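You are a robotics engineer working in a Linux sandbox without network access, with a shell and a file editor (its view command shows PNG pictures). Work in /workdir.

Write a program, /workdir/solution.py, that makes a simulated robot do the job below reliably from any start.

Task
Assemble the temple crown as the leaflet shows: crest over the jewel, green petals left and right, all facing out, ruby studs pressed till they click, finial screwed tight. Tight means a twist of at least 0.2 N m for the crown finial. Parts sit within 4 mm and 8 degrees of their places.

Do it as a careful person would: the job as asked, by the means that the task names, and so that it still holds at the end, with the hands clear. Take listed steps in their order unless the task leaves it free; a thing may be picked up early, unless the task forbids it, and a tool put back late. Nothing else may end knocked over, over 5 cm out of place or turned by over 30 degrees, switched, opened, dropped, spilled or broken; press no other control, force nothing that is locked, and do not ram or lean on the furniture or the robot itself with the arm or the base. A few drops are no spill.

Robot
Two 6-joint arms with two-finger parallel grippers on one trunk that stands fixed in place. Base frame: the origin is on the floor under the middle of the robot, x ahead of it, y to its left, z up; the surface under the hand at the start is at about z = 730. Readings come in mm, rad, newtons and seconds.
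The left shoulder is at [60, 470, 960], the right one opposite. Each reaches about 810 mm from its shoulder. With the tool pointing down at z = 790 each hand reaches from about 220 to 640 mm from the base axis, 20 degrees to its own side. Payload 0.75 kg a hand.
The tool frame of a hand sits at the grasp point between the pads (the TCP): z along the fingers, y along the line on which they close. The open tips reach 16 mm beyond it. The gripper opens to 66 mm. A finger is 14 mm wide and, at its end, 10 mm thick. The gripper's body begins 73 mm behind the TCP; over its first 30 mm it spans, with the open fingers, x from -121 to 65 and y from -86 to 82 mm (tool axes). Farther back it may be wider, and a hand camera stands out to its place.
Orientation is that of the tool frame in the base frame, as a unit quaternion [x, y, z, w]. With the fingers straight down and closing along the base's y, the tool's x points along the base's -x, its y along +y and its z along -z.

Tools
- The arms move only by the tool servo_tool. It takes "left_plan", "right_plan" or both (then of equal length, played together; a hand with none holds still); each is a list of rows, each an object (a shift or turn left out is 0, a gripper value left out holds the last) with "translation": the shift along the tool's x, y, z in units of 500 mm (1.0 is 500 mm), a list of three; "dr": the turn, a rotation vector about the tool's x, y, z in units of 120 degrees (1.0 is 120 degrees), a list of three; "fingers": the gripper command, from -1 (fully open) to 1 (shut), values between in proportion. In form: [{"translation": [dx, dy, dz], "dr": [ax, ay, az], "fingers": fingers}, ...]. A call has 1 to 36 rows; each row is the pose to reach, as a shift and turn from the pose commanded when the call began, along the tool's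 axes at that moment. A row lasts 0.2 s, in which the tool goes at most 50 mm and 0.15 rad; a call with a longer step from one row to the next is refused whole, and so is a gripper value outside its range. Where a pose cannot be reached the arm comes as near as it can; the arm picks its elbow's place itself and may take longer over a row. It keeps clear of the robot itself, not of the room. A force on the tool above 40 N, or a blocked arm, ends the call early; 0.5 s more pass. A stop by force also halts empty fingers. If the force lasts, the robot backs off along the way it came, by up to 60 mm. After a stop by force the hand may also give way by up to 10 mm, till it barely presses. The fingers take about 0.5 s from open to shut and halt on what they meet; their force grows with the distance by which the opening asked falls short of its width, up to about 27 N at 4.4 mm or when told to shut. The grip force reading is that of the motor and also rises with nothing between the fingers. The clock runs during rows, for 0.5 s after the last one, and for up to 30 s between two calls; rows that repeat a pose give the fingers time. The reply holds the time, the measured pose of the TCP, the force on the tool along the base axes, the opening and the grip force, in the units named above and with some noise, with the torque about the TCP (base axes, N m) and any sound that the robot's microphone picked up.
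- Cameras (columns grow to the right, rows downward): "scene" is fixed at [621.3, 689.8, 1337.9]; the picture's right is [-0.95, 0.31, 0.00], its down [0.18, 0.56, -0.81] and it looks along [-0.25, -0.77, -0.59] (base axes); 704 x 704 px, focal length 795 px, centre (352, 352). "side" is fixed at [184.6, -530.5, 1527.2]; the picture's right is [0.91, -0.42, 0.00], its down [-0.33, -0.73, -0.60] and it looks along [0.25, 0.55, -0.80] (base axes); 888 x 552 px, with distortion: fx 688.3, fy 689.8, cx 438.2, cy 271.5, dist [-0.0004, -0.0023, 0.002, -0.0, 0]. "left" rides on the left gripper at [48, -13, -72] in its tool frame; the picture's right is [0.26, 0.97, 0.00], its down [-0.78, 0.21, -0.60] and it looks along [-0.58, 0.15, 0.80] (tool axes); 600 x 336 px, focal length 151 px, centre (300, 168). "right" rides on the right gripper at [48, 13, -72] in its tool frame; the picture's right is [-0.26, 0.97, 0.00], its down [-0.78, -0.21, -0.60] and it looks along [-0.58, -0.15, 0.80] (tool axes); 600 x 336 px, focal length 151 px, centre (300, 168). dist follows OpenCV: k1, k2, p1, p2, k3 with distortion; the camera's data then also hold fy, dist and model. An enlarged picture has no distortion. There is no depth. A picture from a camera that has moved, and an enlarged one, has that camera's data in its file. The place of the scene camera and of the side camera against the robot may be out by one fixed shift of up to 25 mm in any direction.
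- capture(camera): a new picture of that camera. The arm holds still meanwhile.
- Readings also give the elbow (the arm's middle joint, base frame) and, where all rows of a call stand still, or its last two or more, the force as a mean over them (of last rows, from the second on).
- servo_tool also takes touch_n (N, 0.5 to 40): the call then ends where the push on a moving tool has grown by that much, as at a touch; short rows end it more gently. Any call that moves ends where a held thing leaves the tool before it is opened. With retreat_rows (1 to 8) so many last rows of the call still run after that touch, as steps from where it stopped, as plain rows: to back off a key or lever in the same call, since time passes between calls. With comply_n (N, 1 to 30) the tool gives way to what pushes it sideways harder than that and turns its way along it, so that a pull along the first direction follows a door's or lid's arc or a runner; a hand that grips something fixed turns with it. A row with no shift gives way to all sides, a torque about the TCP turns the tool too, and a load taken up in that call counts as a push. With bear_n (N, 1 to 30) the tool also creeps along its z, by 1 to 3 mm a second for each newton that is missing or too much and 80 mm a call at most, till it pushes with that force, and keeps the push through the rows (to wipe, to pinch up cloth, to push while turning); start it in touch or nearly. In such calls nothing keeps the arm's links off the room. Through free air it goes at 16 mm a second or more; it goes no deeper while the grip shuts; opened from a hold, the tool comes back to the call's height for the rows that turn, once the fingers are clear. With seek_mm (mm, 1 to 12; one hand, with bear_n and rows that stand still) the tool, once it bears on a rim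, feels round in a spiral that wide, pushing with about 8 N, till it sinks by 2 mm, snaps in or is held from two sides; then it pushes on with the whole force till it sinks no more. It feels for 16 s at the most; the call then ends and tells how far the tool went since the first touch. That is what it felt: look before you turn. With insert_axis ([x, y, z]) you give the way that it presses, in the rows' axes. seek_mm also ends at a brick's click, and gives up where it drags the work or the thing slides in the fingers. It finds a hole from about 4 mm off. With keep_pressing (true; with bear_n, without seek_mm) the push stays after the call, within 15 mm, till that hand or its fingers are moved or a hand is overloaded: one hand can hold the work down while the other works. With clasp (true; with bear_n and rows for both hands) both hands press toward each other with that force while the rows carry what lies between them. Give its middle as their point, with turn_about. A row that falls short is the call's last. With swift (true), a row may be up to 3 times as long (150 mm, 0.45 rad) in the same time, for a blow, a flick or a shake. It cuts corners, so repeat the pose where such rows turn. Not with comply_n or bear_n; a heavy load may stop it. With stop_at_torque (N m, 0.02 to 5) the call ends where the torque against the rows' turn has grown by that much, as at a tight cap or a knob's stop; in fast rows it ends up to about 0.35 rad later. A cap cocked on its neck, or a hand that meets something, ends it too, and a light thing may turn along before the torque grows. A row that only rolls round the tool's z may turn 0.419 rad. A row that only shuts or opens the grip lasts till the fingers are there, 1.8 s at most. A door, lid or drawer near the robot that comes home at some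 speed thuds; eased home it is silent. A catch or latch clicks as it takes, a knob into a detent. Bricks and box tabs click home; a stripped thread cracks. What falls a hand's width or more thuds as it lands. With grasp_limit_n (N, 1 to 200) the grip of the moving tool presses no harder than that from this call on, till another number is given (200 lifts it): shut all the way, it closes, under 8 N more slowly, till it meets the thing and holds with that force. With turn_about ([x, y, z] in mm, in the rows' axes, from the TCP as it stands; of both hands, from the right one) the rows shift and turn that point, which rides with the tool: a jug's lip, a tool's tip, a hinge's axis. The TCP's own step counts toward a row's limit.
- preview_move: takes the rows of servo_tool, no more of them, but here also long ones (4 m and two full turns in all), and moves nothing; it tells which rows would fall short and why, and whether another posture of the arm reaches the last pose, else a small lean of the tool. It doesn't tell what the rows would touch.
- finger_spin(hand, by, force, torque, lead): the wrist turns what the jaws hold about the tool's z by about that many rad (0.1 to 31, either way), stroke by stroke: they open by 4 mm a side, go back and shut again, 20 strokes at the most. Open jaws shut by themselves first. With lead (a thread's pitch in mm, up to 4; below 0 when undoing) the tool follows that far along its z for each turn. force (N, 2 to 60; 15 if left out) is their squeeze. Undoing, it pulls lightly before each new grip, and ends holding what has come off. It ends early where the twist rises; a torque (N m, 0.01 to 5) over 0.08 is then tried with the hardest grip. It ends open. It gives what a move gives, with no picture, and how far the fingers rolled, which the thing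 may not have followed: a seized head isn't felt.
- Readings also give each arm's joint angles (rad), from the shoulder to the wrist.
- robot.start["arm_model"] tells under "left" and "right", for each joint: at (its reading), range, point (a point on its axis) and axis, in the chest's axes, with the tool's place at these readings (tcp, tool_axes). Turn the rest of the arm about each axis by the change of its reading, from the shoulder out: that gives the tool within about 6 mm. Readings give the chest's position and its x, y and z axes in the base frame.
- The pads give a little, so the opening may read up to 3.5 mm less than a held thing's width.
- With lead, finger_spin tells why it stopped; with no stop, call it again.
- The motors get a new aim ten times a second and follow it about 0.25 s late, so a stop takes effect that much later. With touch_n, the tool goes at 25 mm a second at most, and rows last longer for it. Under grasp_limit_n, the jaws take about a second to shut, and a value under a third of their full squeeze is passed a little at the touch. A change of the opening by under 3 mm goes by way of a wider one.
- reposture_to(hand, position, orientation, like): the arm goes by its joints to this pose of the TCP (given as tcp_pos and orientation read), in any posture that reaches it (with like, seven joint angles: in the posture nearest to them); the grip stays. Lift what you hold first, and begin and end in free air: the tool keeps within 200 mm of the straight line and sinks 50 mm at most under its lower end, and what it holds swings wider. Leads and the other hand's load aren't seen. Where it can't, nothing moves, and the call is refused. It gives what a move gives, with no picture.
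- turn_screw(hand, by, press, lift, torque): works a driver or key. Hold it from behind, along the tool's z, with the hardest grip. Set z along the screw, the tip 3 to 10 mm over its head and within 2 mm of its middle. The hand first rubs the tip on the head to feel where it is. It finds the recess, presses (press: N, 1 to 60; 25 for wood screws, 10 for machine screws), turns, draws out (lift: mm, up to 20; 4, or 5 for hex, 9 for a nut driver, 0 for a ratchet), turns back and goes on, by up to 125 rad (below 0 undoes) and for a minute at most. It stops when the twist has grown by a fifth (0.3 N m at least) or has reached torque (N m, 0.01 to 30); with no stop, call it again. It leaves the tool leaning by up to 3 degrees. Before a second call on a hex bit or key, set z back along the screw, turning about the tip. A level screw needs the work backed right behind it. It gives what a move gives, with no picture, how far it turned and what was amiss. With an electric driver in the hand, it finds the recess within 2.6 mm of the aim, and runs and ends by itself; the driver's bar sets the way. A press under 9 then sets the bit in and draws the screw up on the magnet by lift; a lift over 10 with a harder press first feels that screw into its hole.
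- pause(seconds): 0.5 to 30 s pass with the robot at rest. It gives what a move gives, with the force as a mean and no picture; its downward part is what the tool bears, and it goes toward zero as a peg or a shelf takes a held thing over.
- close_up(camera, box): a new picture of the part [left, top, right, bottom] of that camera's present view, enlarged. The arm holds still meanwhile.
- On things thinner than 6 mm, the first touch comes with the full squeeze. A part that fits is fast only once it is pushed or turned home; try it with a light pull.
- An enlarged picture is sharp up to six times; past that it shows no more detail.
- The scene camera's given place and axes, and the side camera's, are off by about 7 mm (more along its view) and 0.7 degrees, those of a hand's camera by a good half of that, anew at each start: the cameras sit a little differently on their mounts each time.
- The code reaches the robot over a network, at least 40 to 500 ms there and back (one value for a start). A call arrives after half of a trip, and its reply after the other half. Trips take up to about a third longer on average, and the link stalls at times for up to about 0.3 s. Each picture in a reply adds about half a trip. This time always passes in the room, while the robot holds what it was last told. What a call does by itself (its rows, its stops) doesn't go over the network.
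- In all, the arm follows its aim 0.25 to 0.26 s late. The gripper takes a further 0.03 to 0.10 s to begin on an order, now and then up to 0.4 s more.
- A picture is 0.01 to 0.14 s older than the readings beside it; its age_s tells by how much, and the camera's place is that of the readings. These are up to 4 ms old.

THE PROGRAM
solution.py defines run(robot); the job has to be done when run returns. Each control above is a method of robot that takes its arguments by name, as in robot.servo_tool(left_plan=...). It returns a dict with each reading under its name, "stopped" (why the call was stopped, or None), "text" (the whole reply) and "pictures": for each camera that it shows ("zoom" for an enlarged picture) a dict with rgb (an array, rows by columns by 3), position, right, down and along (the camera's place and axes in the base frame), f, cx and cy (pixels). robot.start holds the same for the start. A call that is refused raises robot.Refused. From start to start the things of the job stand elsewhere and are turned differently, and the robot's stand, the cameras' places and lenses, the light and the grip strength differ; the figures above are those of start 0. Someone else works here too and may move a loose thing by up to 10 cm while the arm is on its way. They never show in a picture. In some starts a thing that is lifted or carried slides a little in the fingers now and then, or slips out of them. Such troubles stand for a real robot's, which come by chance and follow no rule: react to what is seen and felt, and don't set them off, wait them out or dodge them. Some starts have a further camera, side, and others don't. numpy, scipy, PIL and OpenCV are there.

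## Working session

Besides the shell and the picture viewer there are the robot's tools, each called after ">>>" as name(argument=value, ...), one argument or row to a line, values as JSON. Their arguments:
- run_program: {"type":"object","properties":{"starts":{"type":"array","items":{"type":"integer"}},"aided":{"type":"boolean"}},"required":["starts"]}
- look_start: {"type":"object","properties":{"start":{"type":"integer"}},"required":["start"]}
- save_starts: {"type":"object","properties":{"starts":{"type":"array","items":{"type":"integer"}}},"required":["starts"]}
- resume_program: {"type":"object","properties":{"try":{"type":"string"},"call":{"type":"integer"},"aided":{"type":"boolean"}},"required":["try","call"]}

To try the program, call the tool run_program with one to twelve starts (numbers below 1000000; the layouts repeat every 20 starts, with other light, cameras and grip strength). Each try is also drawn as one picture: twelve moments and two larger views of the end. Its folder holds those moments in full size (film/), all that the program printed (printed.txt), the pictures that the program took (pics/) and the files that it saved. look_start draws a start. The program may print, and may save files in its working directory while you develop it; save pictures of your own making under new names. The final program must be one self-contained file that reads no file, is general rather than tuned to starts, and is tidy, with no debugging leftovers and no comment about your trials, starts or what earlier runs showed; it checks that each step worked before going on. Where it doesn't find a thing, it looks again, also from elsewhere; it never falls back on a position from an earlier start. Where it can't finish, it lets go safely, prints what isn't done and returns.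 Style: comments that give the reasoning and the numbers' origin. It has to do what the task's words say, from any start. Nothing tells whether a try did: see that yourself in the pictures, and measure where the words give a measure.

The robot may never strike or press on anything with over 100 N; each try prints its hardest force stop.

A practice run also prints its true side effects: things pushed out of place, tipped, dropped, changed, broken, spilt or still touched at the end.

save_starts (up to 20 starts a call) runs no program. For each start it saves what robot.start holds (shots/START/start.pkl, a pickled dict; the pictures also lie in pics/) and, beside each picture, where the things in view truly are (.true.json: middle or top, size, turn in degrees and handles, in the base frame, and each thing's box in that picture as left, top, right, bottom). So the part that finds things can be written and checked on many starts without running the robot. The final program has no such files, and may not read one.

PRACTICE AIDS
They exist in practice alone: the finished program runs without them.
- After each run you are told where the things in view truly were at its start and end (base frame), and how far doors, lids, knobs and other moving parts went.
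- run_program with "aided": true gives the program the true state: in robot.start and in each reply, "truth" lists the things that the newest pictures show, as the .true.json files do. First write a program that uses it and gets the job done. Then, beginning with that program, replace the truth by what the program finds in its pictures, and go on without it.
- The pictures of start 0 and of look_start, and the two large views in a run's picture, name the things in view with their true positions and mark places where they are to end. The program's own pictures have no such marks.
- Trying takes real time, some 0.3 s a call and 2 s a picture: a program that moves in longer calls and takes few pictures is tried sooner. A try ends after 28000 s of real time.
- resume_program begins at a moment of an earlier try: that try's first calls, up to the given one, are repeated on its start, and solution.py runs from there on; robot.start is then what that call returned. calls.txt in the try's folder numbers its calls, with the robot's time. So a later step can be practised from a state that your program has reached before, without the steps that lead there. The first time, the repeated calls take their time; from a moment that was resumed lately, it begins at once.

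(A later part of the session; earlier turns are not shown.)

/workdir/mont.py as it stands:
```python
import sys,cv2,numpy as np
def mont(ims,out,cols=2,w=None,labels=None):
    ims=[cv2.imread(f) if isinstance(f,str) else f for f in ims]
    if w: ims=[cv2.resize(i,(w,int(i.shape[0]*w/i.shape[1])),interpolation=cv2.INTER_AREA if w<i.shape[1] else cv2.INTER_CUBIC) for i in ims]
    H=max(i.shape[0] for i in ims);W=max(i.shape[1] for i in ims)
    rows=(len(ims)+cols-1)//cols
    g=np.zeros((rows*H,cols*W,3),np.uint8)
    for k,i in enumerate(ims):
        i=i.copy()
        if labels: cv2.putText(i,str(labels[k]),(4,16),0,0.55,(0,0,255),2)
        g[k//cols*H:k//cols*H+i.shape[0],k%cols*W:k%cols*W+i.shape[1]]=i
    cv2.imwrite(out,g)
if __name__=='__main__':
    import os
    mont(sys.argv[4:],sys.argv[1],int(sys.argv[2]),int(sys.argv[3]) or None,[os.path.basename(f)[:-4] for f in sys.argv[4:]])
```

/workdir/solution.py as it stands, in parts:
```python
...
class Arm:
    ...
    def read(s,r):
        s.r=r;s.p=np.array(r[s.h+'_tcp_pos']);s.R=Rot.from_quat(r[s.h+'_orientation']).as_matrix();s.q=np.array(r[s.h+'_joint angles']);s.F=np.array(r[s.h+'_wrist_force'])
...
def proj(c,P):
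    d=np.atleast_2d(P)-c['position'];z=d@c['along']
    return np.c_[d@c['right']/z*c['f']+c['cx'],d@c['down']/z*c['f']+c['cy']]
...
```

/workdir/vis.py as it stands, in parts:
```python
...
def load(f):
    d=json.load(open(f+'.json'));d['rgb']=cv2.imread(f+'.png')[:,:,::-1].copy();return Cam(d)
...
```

View /workdir/v/a.png

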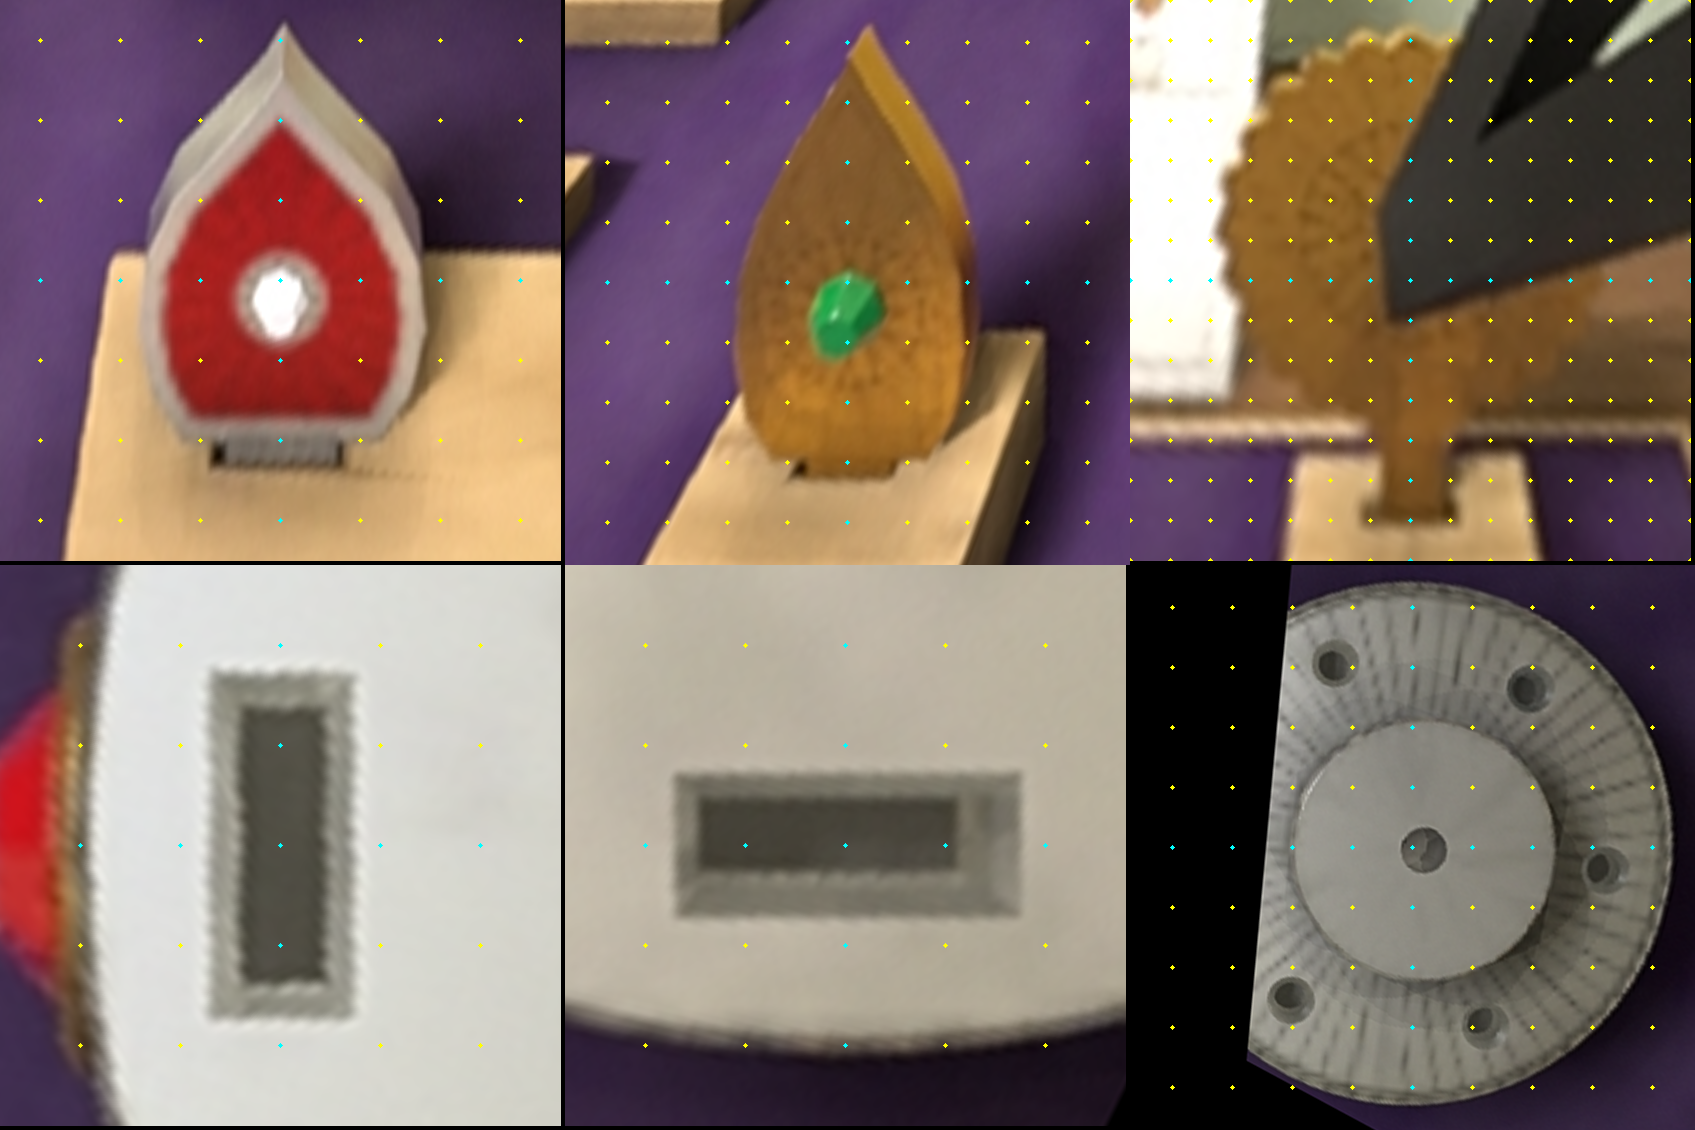

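```bash
cd /workdir
mkdir -p src; cat > src/a_geom.py <<'E'
"""Assembles the temple crown in the order of its leaflet.

All work is done in the tray frame: its origin is on the mat under the spindle, x points from the
jewel to the halo slot, z up; lengths are in mm.  The readings of the arms are off by degrees, so
each arm first calibrates itself by looking at the tray, whose measures are known.
"""
import copy
import itertools

import cv2
import numpy as np
from scipy.optimize import least_squares
from scipy.spatial import ConvexHull
from scipy.spatial.transform import Rotation

X, Y, Z = np.eye(3)
DEG = np.pi / 180


# ---------------------------------------------------------------------------------------------
# Poses: 4 x 4 matrices
# ---------------------------------------------------------------------------------------------

def unit(v):
    return v / np.maximum(np.linalg.norm(v, axis=-1, keepdims=True), 1e-9)


def norm(v):
    return float(np.linalg.norm(v))


def rot(v):
    return cv2.Rodrigues(np.asarray(v, float))[0]


def rotvec(R):
    return Rotation.from_matrix(R).as_rotvec()


def rz(a):
    c, s = np.cos(a), np.sin(a)
    return np.array([[c, -s, 0], [s, c, 0], [0, 0, 1]])


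def ry(a):
    c, s = np.cos(a), np.sin(a)
    return np.array([[c, 0, s], [0, 1, 0], [-s, 0, c]])


def pose(p=(0, 0, 0), R=np.eye(3)):
    T = np.eye(4)
    T[:3, :3], T[:3, 3] = R, p
    return T


def small(x):
    """The pose for a shift x[:3] and a rotation vector x[3:6]."""
    return pose(x[:3], rot(x[3:6]))


def inv(T):
    return pose(-T[:3, :3].T @ T[:3, 3], T[:3, :3].T)


def apply(T, P):
    return np.asarray(P, float) @ T[:3, :3].T + T[:3, 3]


def shifted(T, d):
    return pose(T[:3, 3] + d, T[:3, :3])


def turned(T, w, about):
    """T after a turn by the rotation vector w about a point."""
    R = rot(w)
    return pose(about + R @ (T[:3, 3] - about), R @ T[:3, :3])


def gap(A, B):
    """Shift and rotation vector that lead from A to B, along the outer axes."""
    return np.r_[B[:3, 3] - A[:3, 3], rotvec(B[:3, :3] @ A[:3, :3].T)]


def between(A, B, t):
    d = gap(A, B) * t
    return pose(A[:3, 3] + d[:3], rot(d[3:]) @ A[:3, :3])


def heading(a):
    return np.array([np.cos(a), np.sin(a), 0.0])


def leaning(yaw, lean):
    """Tool axes with the closing line level and the camera toward `yaw`.

    A positive lean moves the wrist toward the camera's side, which brings the camera down."""
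    return rz(yaw) @ ry(lean) @ np.diag([1.0, -1, -1])


def wrap(a, period=2 * np.pi):
    return (a + period / 2) % period - period / 2


E
cat > src/b_vision.py <<'E'
# ---------------------------------------------------------------------------------------------
# Pictures and the fitting of outlines to them
# ---------------------------------------------------------------------------------------------

class View:
    """A picture with the pose T of its camera (x right, y down, z along the view)."""

    def __init__(self, picture, T=None):
        self.rgb = np.asarray(picture["rgb"])
        u, _, vt = np.linalg.svd(np.array([picture[k] for k in ("right", "down", "along")]).T)
        self.told = pose(picture["position"], u @ vt)
        self.T = self.told if T is None else T
        self.f = picture["f"]
        self.c = np.array([picture["cx"], picture["cy"]]) - 0.5  # pixel centres are whole numbers
        self.size = np.array(self.rgb.shape[1::-1])

    @property
    def eye(self):
        return self.T[:3, 3]

    def at(self, T):
        other = copy.copy(self)
        other.T = T
        return other

    def local(self, P):
        return (np.asarray(P, float) - self.eye) @ self.T[:3, :3]

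    def project(self, P):
        d = self.local(P)
        return d[..., :2] / np.maximum(d[..., 2:], 1e-3) * self.f + self.c

    def ray(self, u):
        u = (np.asarray(u, float) - self.c) / self.f
        return np.concatenate([u, np.ones_like(u[..., :1])], -1) @ self.T[:3, :3].T

    def on_level(self, u, z):
        d = self.ray(u)
        return self.eye + d * (z - self.eye[2]) / np.minimum(d[..., 2:], -1e-6)

    def sees(self, P, margin=3):
        u = self.project(P)
        return (self.local(P)[..., 2] > 10) & np.all((u > margin) & (u < self.size - 1 - margin), -1)

    def colours(self, P):
        return sample(self.rgb, self.project(P)[None])[0].astype(np.float32)


def sample(image, u):
    u = u.astype(np.float32)
    return cv2.remap(image, u[..., 0], u[..., 1], cv2.INTER_LINEAR, borderMode=cv2.BORDER_REPLICATE)


def log_colours(rgb):
    """log(red / green) and log(blue / green), which shade leaves alone; +8 calms the dark noise."""
    r, g, b = np.moveaxis(np.log(np.asarray(rgb, np.float32) + 8), -1, 0)
    return r - g, b - g


def ramp(v, low, high):
    return np.clip((v - low) / (high - low), 0, 1)


def purple(rgb):
    """1 on the mat (log colours about 0.4 and 0.7), 0 on wood, gold and white."""
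    r, b = log_colours(rgb)
    return ramp(np.minimum(b, 2 * r + 0.1), 0.15, 0.4)


# An outline is an array with a row for each point: place (3), direction of the edge (3), outward
# direction (3), and the kind of edge.
ON_MAT, ANY = 0, 1


def rows(P, along, out, kind):
    P = np.asarray(P, float)
    return np.c_[P, np.broadcast_to(along, P.shape), np.broadcast_to(out, P.shape), np.full(len(P), kind)]


def line(a, b, n, out, kind):
    a, b = np.asarray(a, float), np.asarray(b, float)
    return rows(a + (b - a) * (np.arange(n)[:, None] + 0.5) / n, unit(b - a), out, kind)


def circle(centre, radius, n, kind):
    a = np.arange(n) * 2 * np.pi / n
    out = np.c_[np.cos(a), np.sin(a), 0 * a]
    return rows(centre + radius * out, np.cross(Z, out), out, kind)


def placed(T, E):
    R = T[:3, :3].T
    return np.c_[apply(T, E[:, :3]), E[:, 3:6] @ R, E[:, 6:9] @ R, E[:, 9]]


def edge_normals(view, E):
    u = view.project(E[:, :3])
    t = unit(view.project(E[:, :3] + 0.05 * E[:, 3:6]) - u)
    n = np.c_[t[:, 1], -t[:, 0]]
    outward = ((view.project(E[:, :3] + 0.05 * E[:, 6:9]) - u) * n).sum(1)
    return u, n * np.where(outward < 0, -1, 1)[:, None]


def find_edges(view, E, reach):
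    """Searches across each outline point for its edge: pixel, normal, and whether one was found."""
    u, n = edge_normals(view, E)
    s = np.arange(-reach - 3, reach + 3.01, 0.5)
    image = view.rgb.astype(np.float32)
    across = u[:, None] + s[:, None] * n[:, None]
    along = np.c_[-n[:, 1], n[:, 0]][:, None]
    profile = sum(sample(image, across + k * along) for k in (-1, 0, 1)) / 3
    fall = np.zeros_like(profile)
    fall[:, 1:-1] = profile[:, :-2] - profile[:, 2:]
    mat = purple(profile)
    meets_mat = np.zeros_like(mat)
    meets_mat[:, 4:-4] = mat[:, 8:] * (1 - mat[:, :-8]) * (profile[:, :-8, 0] > profile[:, 8:, 0])
    on_mat = E[:, 9:] == ON_MAT
    strength = np.where(on_mat, fall[..., 1], np.sqrt((fall ** 2).mean(-1)))
    peak = np.zeros_like(strength)
    middle = strength[:, 6:-6]
    peak[:, 6:-6] = np.maximum(middle, 0) * (middle >= strength[:, 5:-7]) * (middle > strength[:, 7:-5])
    peak *= ~on_mat | (meets_mat > 0.4)
    i = (np.sqrt(peak) * np.exp(-0.5 * (s / reach) ** 2)).argmax(1).clip(1, len(s) - 2)
    k = np.arange(len(u))
    a, b, c = (strength[k, i + j] for j in (-1, 0, 1))
    offset = s[i] + 0.5 * np.clip(0.5 * (a - c) / np.minimum(a - 2 * b + c, -1e-6), -0.5, 0.5)
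    return u + n * offset[:, None], n, peak[k, i] > 6  # the grain gives steps of up to 6 levels


class Fit:
    """Pose T of a thing, its information (outer axes), and how many outline points agree."""

    def __init__(self, T, information, hits, sought):
        self.T, self.information, self.hits = T, information, hits
        self.share = hits / max(sought, 1)


def fit_outline(views, outline, T, reaches, prior):
    """Moves the pose T until outline(eye in the thing's frame) lies on the pictures' edges.

    reaches: how far each round searches, in pixels.  prior: information that holds T where it is."""
    start, information, hits, sought = T, prior, 0, 0
    for reach in reaches:
        found, sought = [], 0
        for view in views:
            model = outline(apply(inv(T), view.eye))
            E = placed(T, model)
            seen = view.sees(E[:, :3]) & ~hidden_by_fingers(view, E[:, :3])
            if seen.any():
                u, n, ok = find_edges(view, E[seen], reach)
                found.append((view, model[seen][ok, :3], u[ok], n[ok]))
                sought += seen.sum()
        if sum(len(f[1]) for f in found) < 6:
            return Fit(T, prior, 0, sought)
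        for scale in (reach / 2, reach / 3, reach / 4, reach / 4):
            J, r = [], []
            for view, points, u, n in found:
                P = apply(T, points)
                d = view.local(P)
                slope = np.c_[n, -(n * d[:, :2]).sum(1) / d[:, 2]] * view.f / d[:, 2:] @ view.T[:3, :3].T
                J.append(np.c_[slope, np.cross(P - T[:3, 3], slope)])
                r.append(((u - view.project(P)) * n).sum(1))
            J, r = np.vstack(J), np.concatenate(r)
            weight = 1 / (1 + (r / max(scale, 0.4)) ** 2) / max(scale, 1) ** 2
            information = J.T @ (J * weight[:, None]) + prior
            step = np.linalg.solve(information, J.T @ (r * weight) - prior @ gap(start, T))
            T = pose(T[:3, 3] + step[:3], rot(step[3:]) @ T[:3, :3])
        hits = int((np.abs(r) < max(1.0, reach / 3)).sum())
    return Fit(T, information, hits, sought)


def belief(mm, degrees):
    """Information for a pose that is known to so many mm and degrees (one value or three each)."""
    return np.diag(1 / np.r_[np.ones(3) * mm, np.ones(3) * np.asarray(degrees) * DEG] ** 2)


def hidden_by_fingers(view, P):
    """Which points lie behind a finger of the hand that took the picture."""
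    hidden = np.zeros(len(P), bool)
    d = view.local(P)
    for planes in getattr(view, "fingers", ()):
        # The sight line t * d, 0 < t < 1, is inside the finger between its last entry and first exit.
        speed = d @ planes[:, :3].T
        t = -planes[:, 3] / np.where(np.abs(speed) < 1e-9, 1e-9, speed)
        enters = np.where(speed < 0, t, 0).max(1)
        leaves = np.where(speed >= 0, t, 1).min(1)
        hidden |= enters < np.minimum(leaves, 1)
    return hidden


E
cat > src/c_tray.py <<'E'
# ---------------------------------------------------------------------------------------------
# The tray.  All measures come from outlines fitted to many pictures.
# ---------------------------------------------------------------------------------------------

BASE_RADIUS, BASE_TOP, SLOT_RADIUS = 62.0, 36.0, 52.0
SPINDLE_RADIUS, SPINDLE_TOP = 3.0, 171.0
MAT = (-119.0, 239.0, -363.6, 363.6)  # x from, x to, y from, y to
TABLE = -15.0                         # the table's level under the mat
# Racks: middle x, y, half length along x, along y, height.
RACKS = np.array([[-50, -220, 12, 95, 20], [20, -220, 12, 95, 20], [100, -160, 12, 25, 20],
                  [175, -275, 15, 30, 40], [130, 0, 11, 70, 12], [180, 0, 11, 70, 12]], float)


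def rack_edges():
    """The racks' edges, each with the normals of its two faces."""
    E, faces = [], []
    for x, y, hx, hy, height in RACKS:
        half = np.array([hx, hy, (height - 1) / 2])  # the lowest mm is lost in the mat's shadow
        middle = np.array([x, y, height - half[2]])
        for k, a, b in itertools.product(range(3), (-1, 1), (-1, 1)):
            along, n1, n2 = np.eye(3)[k], a * np.eye(3)[k - 1], b * np.eye(3)[k - 2]
            centre, reach = middle + (n1 + n2) * half, along * (half - 1)
            count = int(half[k] / 3.5) + 1
            E.append(line(centre - reach, centre + reach, count, n1 + n2, ON_MAT))
            faces += [(n1, n2)] * count
    return np.vstack(E), np.array(faces)


def flat_edges():
    """The mat's border, and the mouths of the eight slots (17 x 7 mm)."""
    x0, x1, y0, y1 = MAT
    corners = np.array([[x0, y0, -0.8], [x1, y0, -0.8], [x1, y1, -0.8], [x0, y1, -0.8]])
    border = [line(a, b, int(norm(b - a) / 14), np.cross(Z, unit(b - a)), ON_MAT)
              for a, b in zip(corners, np.roll(corners, -1, 0))]
    mouth = np.vstack([line([3.5 * s, -7, 0], [3.5 * s, 7, 0], 6, s * X, ANY) for s in (-1, 1)]
                      + [line([-2, 8.5 * s, 0], [2, 8.5 * s, 0], 3, s * Y, ANY) for s in (-1, 1)])
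    return np.vstack(border), np.vstack([placed(slot(a), mouth) for a in range(0, 360, 45)])


def slot(degrees):
    """Pose of a leaf that sits in this slot of the base; a leaf shows its face along its own -x."""
    return pose(SLOT_RADIUS * heading(degrees * DEG) + BASE_TOP * Z, rz(degrees * DEG + np.pi))


RACK_EDGES, RACK_FACES = rack_edges()
MAT_BORDER, SLOT_MOUTHS = flat_edges()
BASE_RIM = circle((BASE_TOP - 0.35) * Z, BASE_RADIUS, 90, ON_MAT)


def tray_outline(eye, bare_base=False):
    """What of the tray stands out against the mat; the slots count only while they are empty."""
    facing = np.einsum("nij,nj->ni", RACK_FACES, eye - RACK_EDGES[:, :3]) > 0
    E = [RACK_EDGES[facing[:, 0] != facing[:, 1]], MAT_BORDER]
    if bare_base:
        E += [BASE_RIM[((eye - BASE_RIM[:, :3]) * BASE_RIM[:, 6:9]).sum(1) < -10], SLOT_MOUTHS]
    return np.vstack(E)


def contrast(view, mat, E, cameras):
    """For each camera pose, how many outline points have the mat outside and none inside."""
    u, n = edge_normals(view, E)
    depth = view.local(E[:, :3])[:, 2:]
    score = 0
    for side in (1, -1):
        P = view.eye + view.ray(u + 2.5 * side * n) * depth
        d = (P - cameras[:, None, :3, 3]) @ cameras[:, :3, :3]
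        score = score + side * sample(mat, d[..., :2] / np.maximum(d[..., 2:], 1) * view.f + view.c).sum(1)
    return score


def fit_tray(view, reaches, bare_base=False, prior=belief(30, 10)):
    """The view with its camera where the tray shows it to be, and the fit."""
    fit = fit_outline([view], lambda eye: tray_outline(eye, bare_base), np.eye(4), reaches, prior)
    return view.at(inv(fit.T) @ view.T), fit


def search_tray(view, cameras, bare_base):
    """Like fit_tray, starting from the most promising of many camera poses."""
    E = tray_outline(view.eye)
    E = E[view.sees(E[:, :3], -30) & ~hidden_by_fingers(view, E[:, :3])][::2]
    if not len(E):
        return fit_tray(view, [2])
    mat = cv2.GaussianBlur(purple(view.rgb), (0, 0), 1.5)
    score = np.concatenate([contrast(view, mat, E, cameras[i:i + 2000]) for i in range(0, len(cameras), 2000)])
    tries = []
    for _ in range(4):
        best = cameras[score.argmax()]
        tries.append(fit_tray(view.at(best), [7, 6, 5, 4, 3, 2], bare_base))
        aim = np.linalg.norm(cameras[:, :3, 3] + 300 * cameras[:, :3, 2] - best[:3, 3] - 300 * best[:3, 2], axis=1)
        score[aim < 15] = -np.inf
    return max(tries, key=lambda t: t[1].hits)


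def find_tray(view):
    """A fixed camera's view in the tray frame; the tray is sought all over the arms' reach."""
    nominal = pose([370, -20, 745])  # the mat lies 15 mm over the table
    best = None
    for yaw in np.arange(-20, 21, 5) * DEG:
        start = view.at(inv(nominal @ pose(R=rz(yaw))) @ view.told)
        cameras = np.array([shifted(start.T, [x, y, 0]) for x in range(-150, 151, 5) for y in range(-200, 201, 5)])
        found = search_tray(start, cameras, True)
        if best is None or found[1].hits > best[1].hits:
            best = found
    return best


E
cat > t1.py <<'E'
import pickle,time,glob
for f in sorted(glob.glob('src/[a-c]_*.py')):exec(open(f).read())
out={}
for i in range(20):
    s=pickle.load(open(f'shots/{i}/start.pkl','rb'))
    for cam in ['scene','side']:
        t=time.time();v,fit=find_tray(View(s['pictures'][cam]));T=v.told@inv(v.T);out[i,cam]=v.T
        print(i,cam,fit.hits,round(fit.share,2),T[:3,3].round(),(rotvec(T[:3,:3])/DEG).round(1),round(time.time()-t,1),end=' | ' if cam=='scene' else '\n')
pickle.dump(out,open('fixed.pkl','wb'))
E
OMP_NUM_THREADS=1 python3 t1.py
```

```text
0 scene 515 0.78 [385. -37. 747.] [-0.7  0.5 -0.5] 2.8 | 0 side 454 0.7 [389. -28. 731.] [0.1 0.5 0.2] 2.7
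1 scene 553 0.84 [334.  30. 731.] [ 0.3  0.3 -0.3] 2.8 | 1 side 478 0.72 [342.  28. 738.] [-0.4  0.   0.1] 2.8
2 scene 576 0.87 [393. -31. 737.] [ 0.3 -0.7  0.5] 2.9 | 2 side 540 0.81 [383. -36. 724.] [-0.2 -0.3  0.1] 3.0
3 scene 506 0.77 [346.  14. 724.] [ 0.1  0.  -0.1] 3.0 | 3 side 522 0.79 [343.  12. 735.] [-0.4 -0.1 -0.3] 3.0
4 scene 528 0.8 [408. -16. 743.] [ 0.4 -0.1 -0.4] 3.0 | 4 side 493 0.75 [390. -17. 731.] [ 0.1  0.2 -0.4] 3.0
5 scene 506 0.77 [337. -80. 721.] [ 0.3 -0.3 -0.5] 3.0 | 5 side 586 0.88 [346. -88. 728.] [-0.2  0.1  0. ] 2.9
6 scene 559 0.85 [386.  31. 726.] [ 0.6 -0.4 -0.5] 2.9 | 6 side 533 0.8 [389.  33. 732.] [0.2 0.1 0.5] 2.9
7 scene 560 0.85 [337.  11. 734.] [-0.3  0.2  0.1] 2.8 | 7 side 420 0.64 [341.  16. 722.] [-0.1 -0.   0. ] 3.0
8 scene 443 0.68 [401. -40. 740.] [ 0.3  0.2 -0.4] 2.9 | 8 side 520 0.78 [396. -33. 728.] [0.1 0.  0.1] 2.8
9 scene 566 0.86 [340.  42. 725.] [ 0.4 -0.3 -0.6] 3.0 | 9 side 531 0.8 [348.  29. 741.] [ 0.  -0.2  0. ] 2.8
10 scene 473 0.72 [352. -65. 731.] [ 0.5 -0.   0.5] 2.8 | 10 side 586 0.89 [345. -80. 737.] [-0.2  0.2  0. ] 2.9
11 scene 546 0.83 [366.  23. 729.] [-0.2 -0.7  0.7] 2.9 | 11 side 303 0.47 [348.  29. 728.] [0.1 0.1 0.1] 2.8
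12 scene 518 0.78 [408. -77. 742.] [-0.1 -0.6  0.3] 2.9 | 12 side 528 0.8 [398. -79. 732.] [-0.1 -0.3  0.6] 2.7
13 scene 520 0.79 [350.  29. 717.] [ 0.7  0.2 -0.1] 2.6 | 13 side 548 0.83 [349.  31. 728.] [-0.  -0.3 -0.3] 2.7
14 scene 451 0.71 [389.  15. 725.] [-0.3  0.2  0. ] 2.8 | 14 side 451 0.68 [391.  15. 733.] [-0.3  0.1  0.3] 2.8
15 scene 508 0.77 [381. -29. 730.] [ 0.2 -0.  -0.5] 2.8 | 15 side 333 0.5 [391. -39. 733.] [-0.3  0.4  0.6] 2.8
16 scene 557 0.84 [343.  28. 744.] [-0.8 -0.3  0.1] 2.9 | 16 side 354 0.54 [339.  16. 739.] [-0.4  0.   0.1] 2.9
17 scene 437 0.67 [384. -35. 732.] [-0.1  0.  -0.4] 3.0 | 17 side 306 0.46 [387. -28. 726.] [ 0.1  0.2 -0. ] 2.9
18 scene 383 0.58 [351. -80. 734.] [-0.2  0.4  0.3] 2.9 | 18 side 588 0.88 [346. -81. 727.] [-0.1  0.3 -0.3] 2.9
19 scene 476 0.74 [383. -33. 729.] [-0.1 -0.2 -0.1] 2.8 | 19 side 489 0.74 [382. -29. 740.] [-0.7  0.2  0.2] 2.9
```

```bash
cd /workdir; cat > t2.py <<'E'
import pickle,time,glob
for f in sorted(glob.glob('src/[a-c]_*.py')):exec(open(f).read())
from mont import mont
F=pickle.load(open('fixed.pkl','rb'))
def V(i,c): return View(pickle.load(open(f'shots/{i}/start.pkl','rb'))['pictures'][c],F[i,c])
sd=V(0,'side');sc=V(0,'scene')
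br=sd.on_level([677,352],-15);print('BR',br,'BL',sc.on_level([136,568],-15))
d=sd.ray([843,193]);print('TR',sd.eye+d*(br[1]-sd.eye[1])/d[1])
n1=np.cross(sc.ray([470,222]),sc.ray([704,512]));n2=np.cross(sd.ray([158,44]),sd.ray([262,410]))
print('plat',np.linalg.solve([n1,n2,Y],[n1@sc.eye,n2@sd.eye,0]),unit(np.cross(n1,n2)))
ims=[]
for i,c in [(0,'side'),(7,'scene'),(18,'scene'),(12,'scene')]:
    v=V(i,c);im=v.rgb[:,:,::-1].copy();bx={0:392,7:342,18:342,12:392}[i]
    for P in [np.array([[270,-200,-15],[270,200,-15],[440,200,220],[440,-200,220]]),np.array([[205-bx,-500,88],[205-bx,500,88],[205-bx,500,40],[205-bx,-500,40]])]:
        cv2.polylines(im,[v.project(P).astype(np.int32)],True,(0,0,255),1)
    ims.append(im)
mont(ims,'v/a.png',4,490)
E
python3 t2.py
```

```text
BR [ 289.45225959 -206.32323658  -15.        ] BL [277.66162596 205.34048458 -15.        ]
TR [ 429.31812129 -206.32323658  236.43685975]
plat [-240.65075985    0.           52.59190814] [ 0.03834441  0.99912597 -0.01664313]
```

View /workdir/v/a.png

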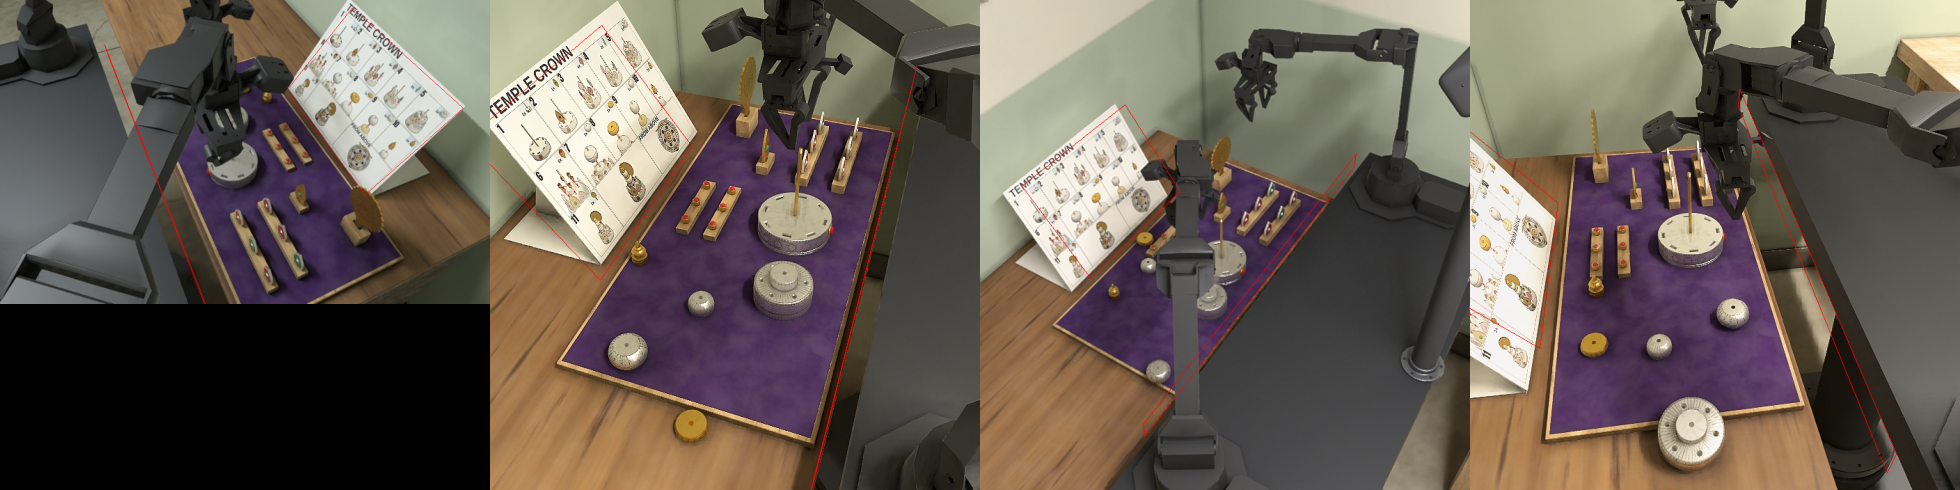

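```bash
cd /workdir; ls -la; wc -l src/*; cat src/a_geom.py
```

```text
total 109236
drwxr-xr-x  8 agent agent      4096 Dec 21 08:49 .
drwxr-xr-x 22 root  root       4096 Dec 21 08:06 ..
-rw-r--r--  1 agent agent 111748438 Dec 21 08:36 ba.pkl
-rw-r--r--  1 agent agent      4761 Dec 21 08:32 ba.py
-rw-r--r--  1 agent agent      2316 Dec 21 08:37 em.py
-rw-r--r--  1 agent agent      1693 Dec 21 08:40 em2.py
-rw-r--r--  1 agent agent      3556 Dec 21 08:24 ex.py
-rw-r--r--  1 agent agent      6773 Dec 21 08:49 fixed.pkl
-rw-r--r--  1 agent agent       733 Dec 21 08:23 grid.py
-rw-r--r--  1 agent agent      1701 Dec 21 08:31 m1.py
-rw-r--r--  1 agent agent      1036 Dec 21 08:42 m2.py
-rw-r--r--  1 agent agent       807 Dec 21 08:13 mont.py
drwxr-xr-x  2 agent agent      4096 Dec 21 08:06 pics
drwxr-xr-x  8 agent agent      4096 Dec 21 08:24 runs
-rw-r--r--  1 agent agent       176 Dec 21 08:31 sc0.npy
drwxr-xr-x 22 agent agent      4096 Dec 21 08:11 shots
-rw-r--r--  1 agent agent      4853 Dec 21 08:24 solution.py
drwxr-xr-x  2 agent agent      4096 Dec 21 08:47 src
drwxr-xr-x  3 agent agent      4096 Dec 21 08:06 start0
-rw-r--r--  1 agent agent       496 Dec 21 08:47 t1.py
-rw-r--r--  1 agent agent      1027 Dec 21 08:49 t2.py
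drwxr-xr-x  2 agent agent      4096 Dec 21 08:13 v
-rw-r--r--  1 agent agent      3527 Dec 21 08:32 vis.py
  103 src/a_geom.py
  190 src/b_vision.py
  106 src/c_tray.py
  399 total
"""Assembles the temple crown in the order of its leaflet.

All work is done in the tray frame: its origin is on the mat under the spindle, x points from the
jewel to the halo slot, z up; lengths are in mm.  The readings of the arms are off by degrees, so
each arm first calibrates itself by looking at the tray, whose measures are known.
"""
import copy
import itertools

import cv2
import numpy as np
from scipy.optimize import least_squares
from scipy.spatial import ConvexHull
from scipy.spatial.transform import Rotation

X, Y, Z = np.eye(3)
DEG = np.pi / 180


# ---------------------------------------------------------------------------------------------
# Poses: 4 x 4 matrices
# ---------------------------------------------------------------------------------------------

def unit(v):
    return v / np.maximum(np.linalg.norm(v, axis=-1, keepdims=True), 1e-9)


def norm(v):
    return float(np.linalg.norm(v))


def rot(v):
    return cv2.Rodrigues(np.asarray(v, float))[0]


def rotvec(R):
    return Rotation.from_matrix(R).as_rotvec()


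def rz(a):
    c, s = np.cos(a), np.sin(a)
    return np.array([[c, -s, 0], [s, c, 0], [0, 0, 1]])


def ry(a):
    c, s = np.cos(a), np.sin(a)
    return np.array([[c, 0, s], [0, 1, 0], [-s, 0, c]])


def pose(p=(0, 0, 0), R=np.eye(3)):
    T = np.eye(4)
    T[:3, :3], T[:3, 3] = R, p
    return T


def small(x):
    """The pose for a shift x[:3] and a rotation vector x[3:6]."""
    return pose(x[:3], rot(x[3:6]))


def inv(T):
    return pose(-T[:3, :3].T @ T[:3, 3], T[:3, :3].T)


def apply(T, P):
    return np.asarray(P, float) @ T[:3, :3].T + T[:3, 3]


def shifted(T, d):
    return pose(T[:3, 3] + d, T[:3, :3])


def turned(T, w, about):
    """T after a turn by the rotation vector w about a point."""
    R = rot(w)
    return pose(about + R @ (T[:3, 3] - about), R @ T[:3, :3])


def gap(A, B):
    """Shift and rotation vector that lead from A to B, along the outer axes."""
    return np.r_[B[:3, 3] - A[:3, 3], rotvec(B[:3, :3] @ A[:3, :3].T)]


def between(A, B, t):
    d = gap(A, B) * t
    return pose(A[:3, 3] + d[:3], rot(d[3:]) @ A[:3, :3])


def heading(a):
    return np.array([np.cos(a), np.sin(a), 0.0])


def leaning(yaw, lean):
    """Tool axes with the closing line level and the camera toward `yaw`.

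    A positive lean moves the wrist toward the camera's side, which brings the camera down."""
    return rz(yaw) @ ry(lean) @ np.diag([1.0, -1, -1])


def wrap(a, period=2 * np.pi):
    return (a + period / 2) % period - period / 2
```

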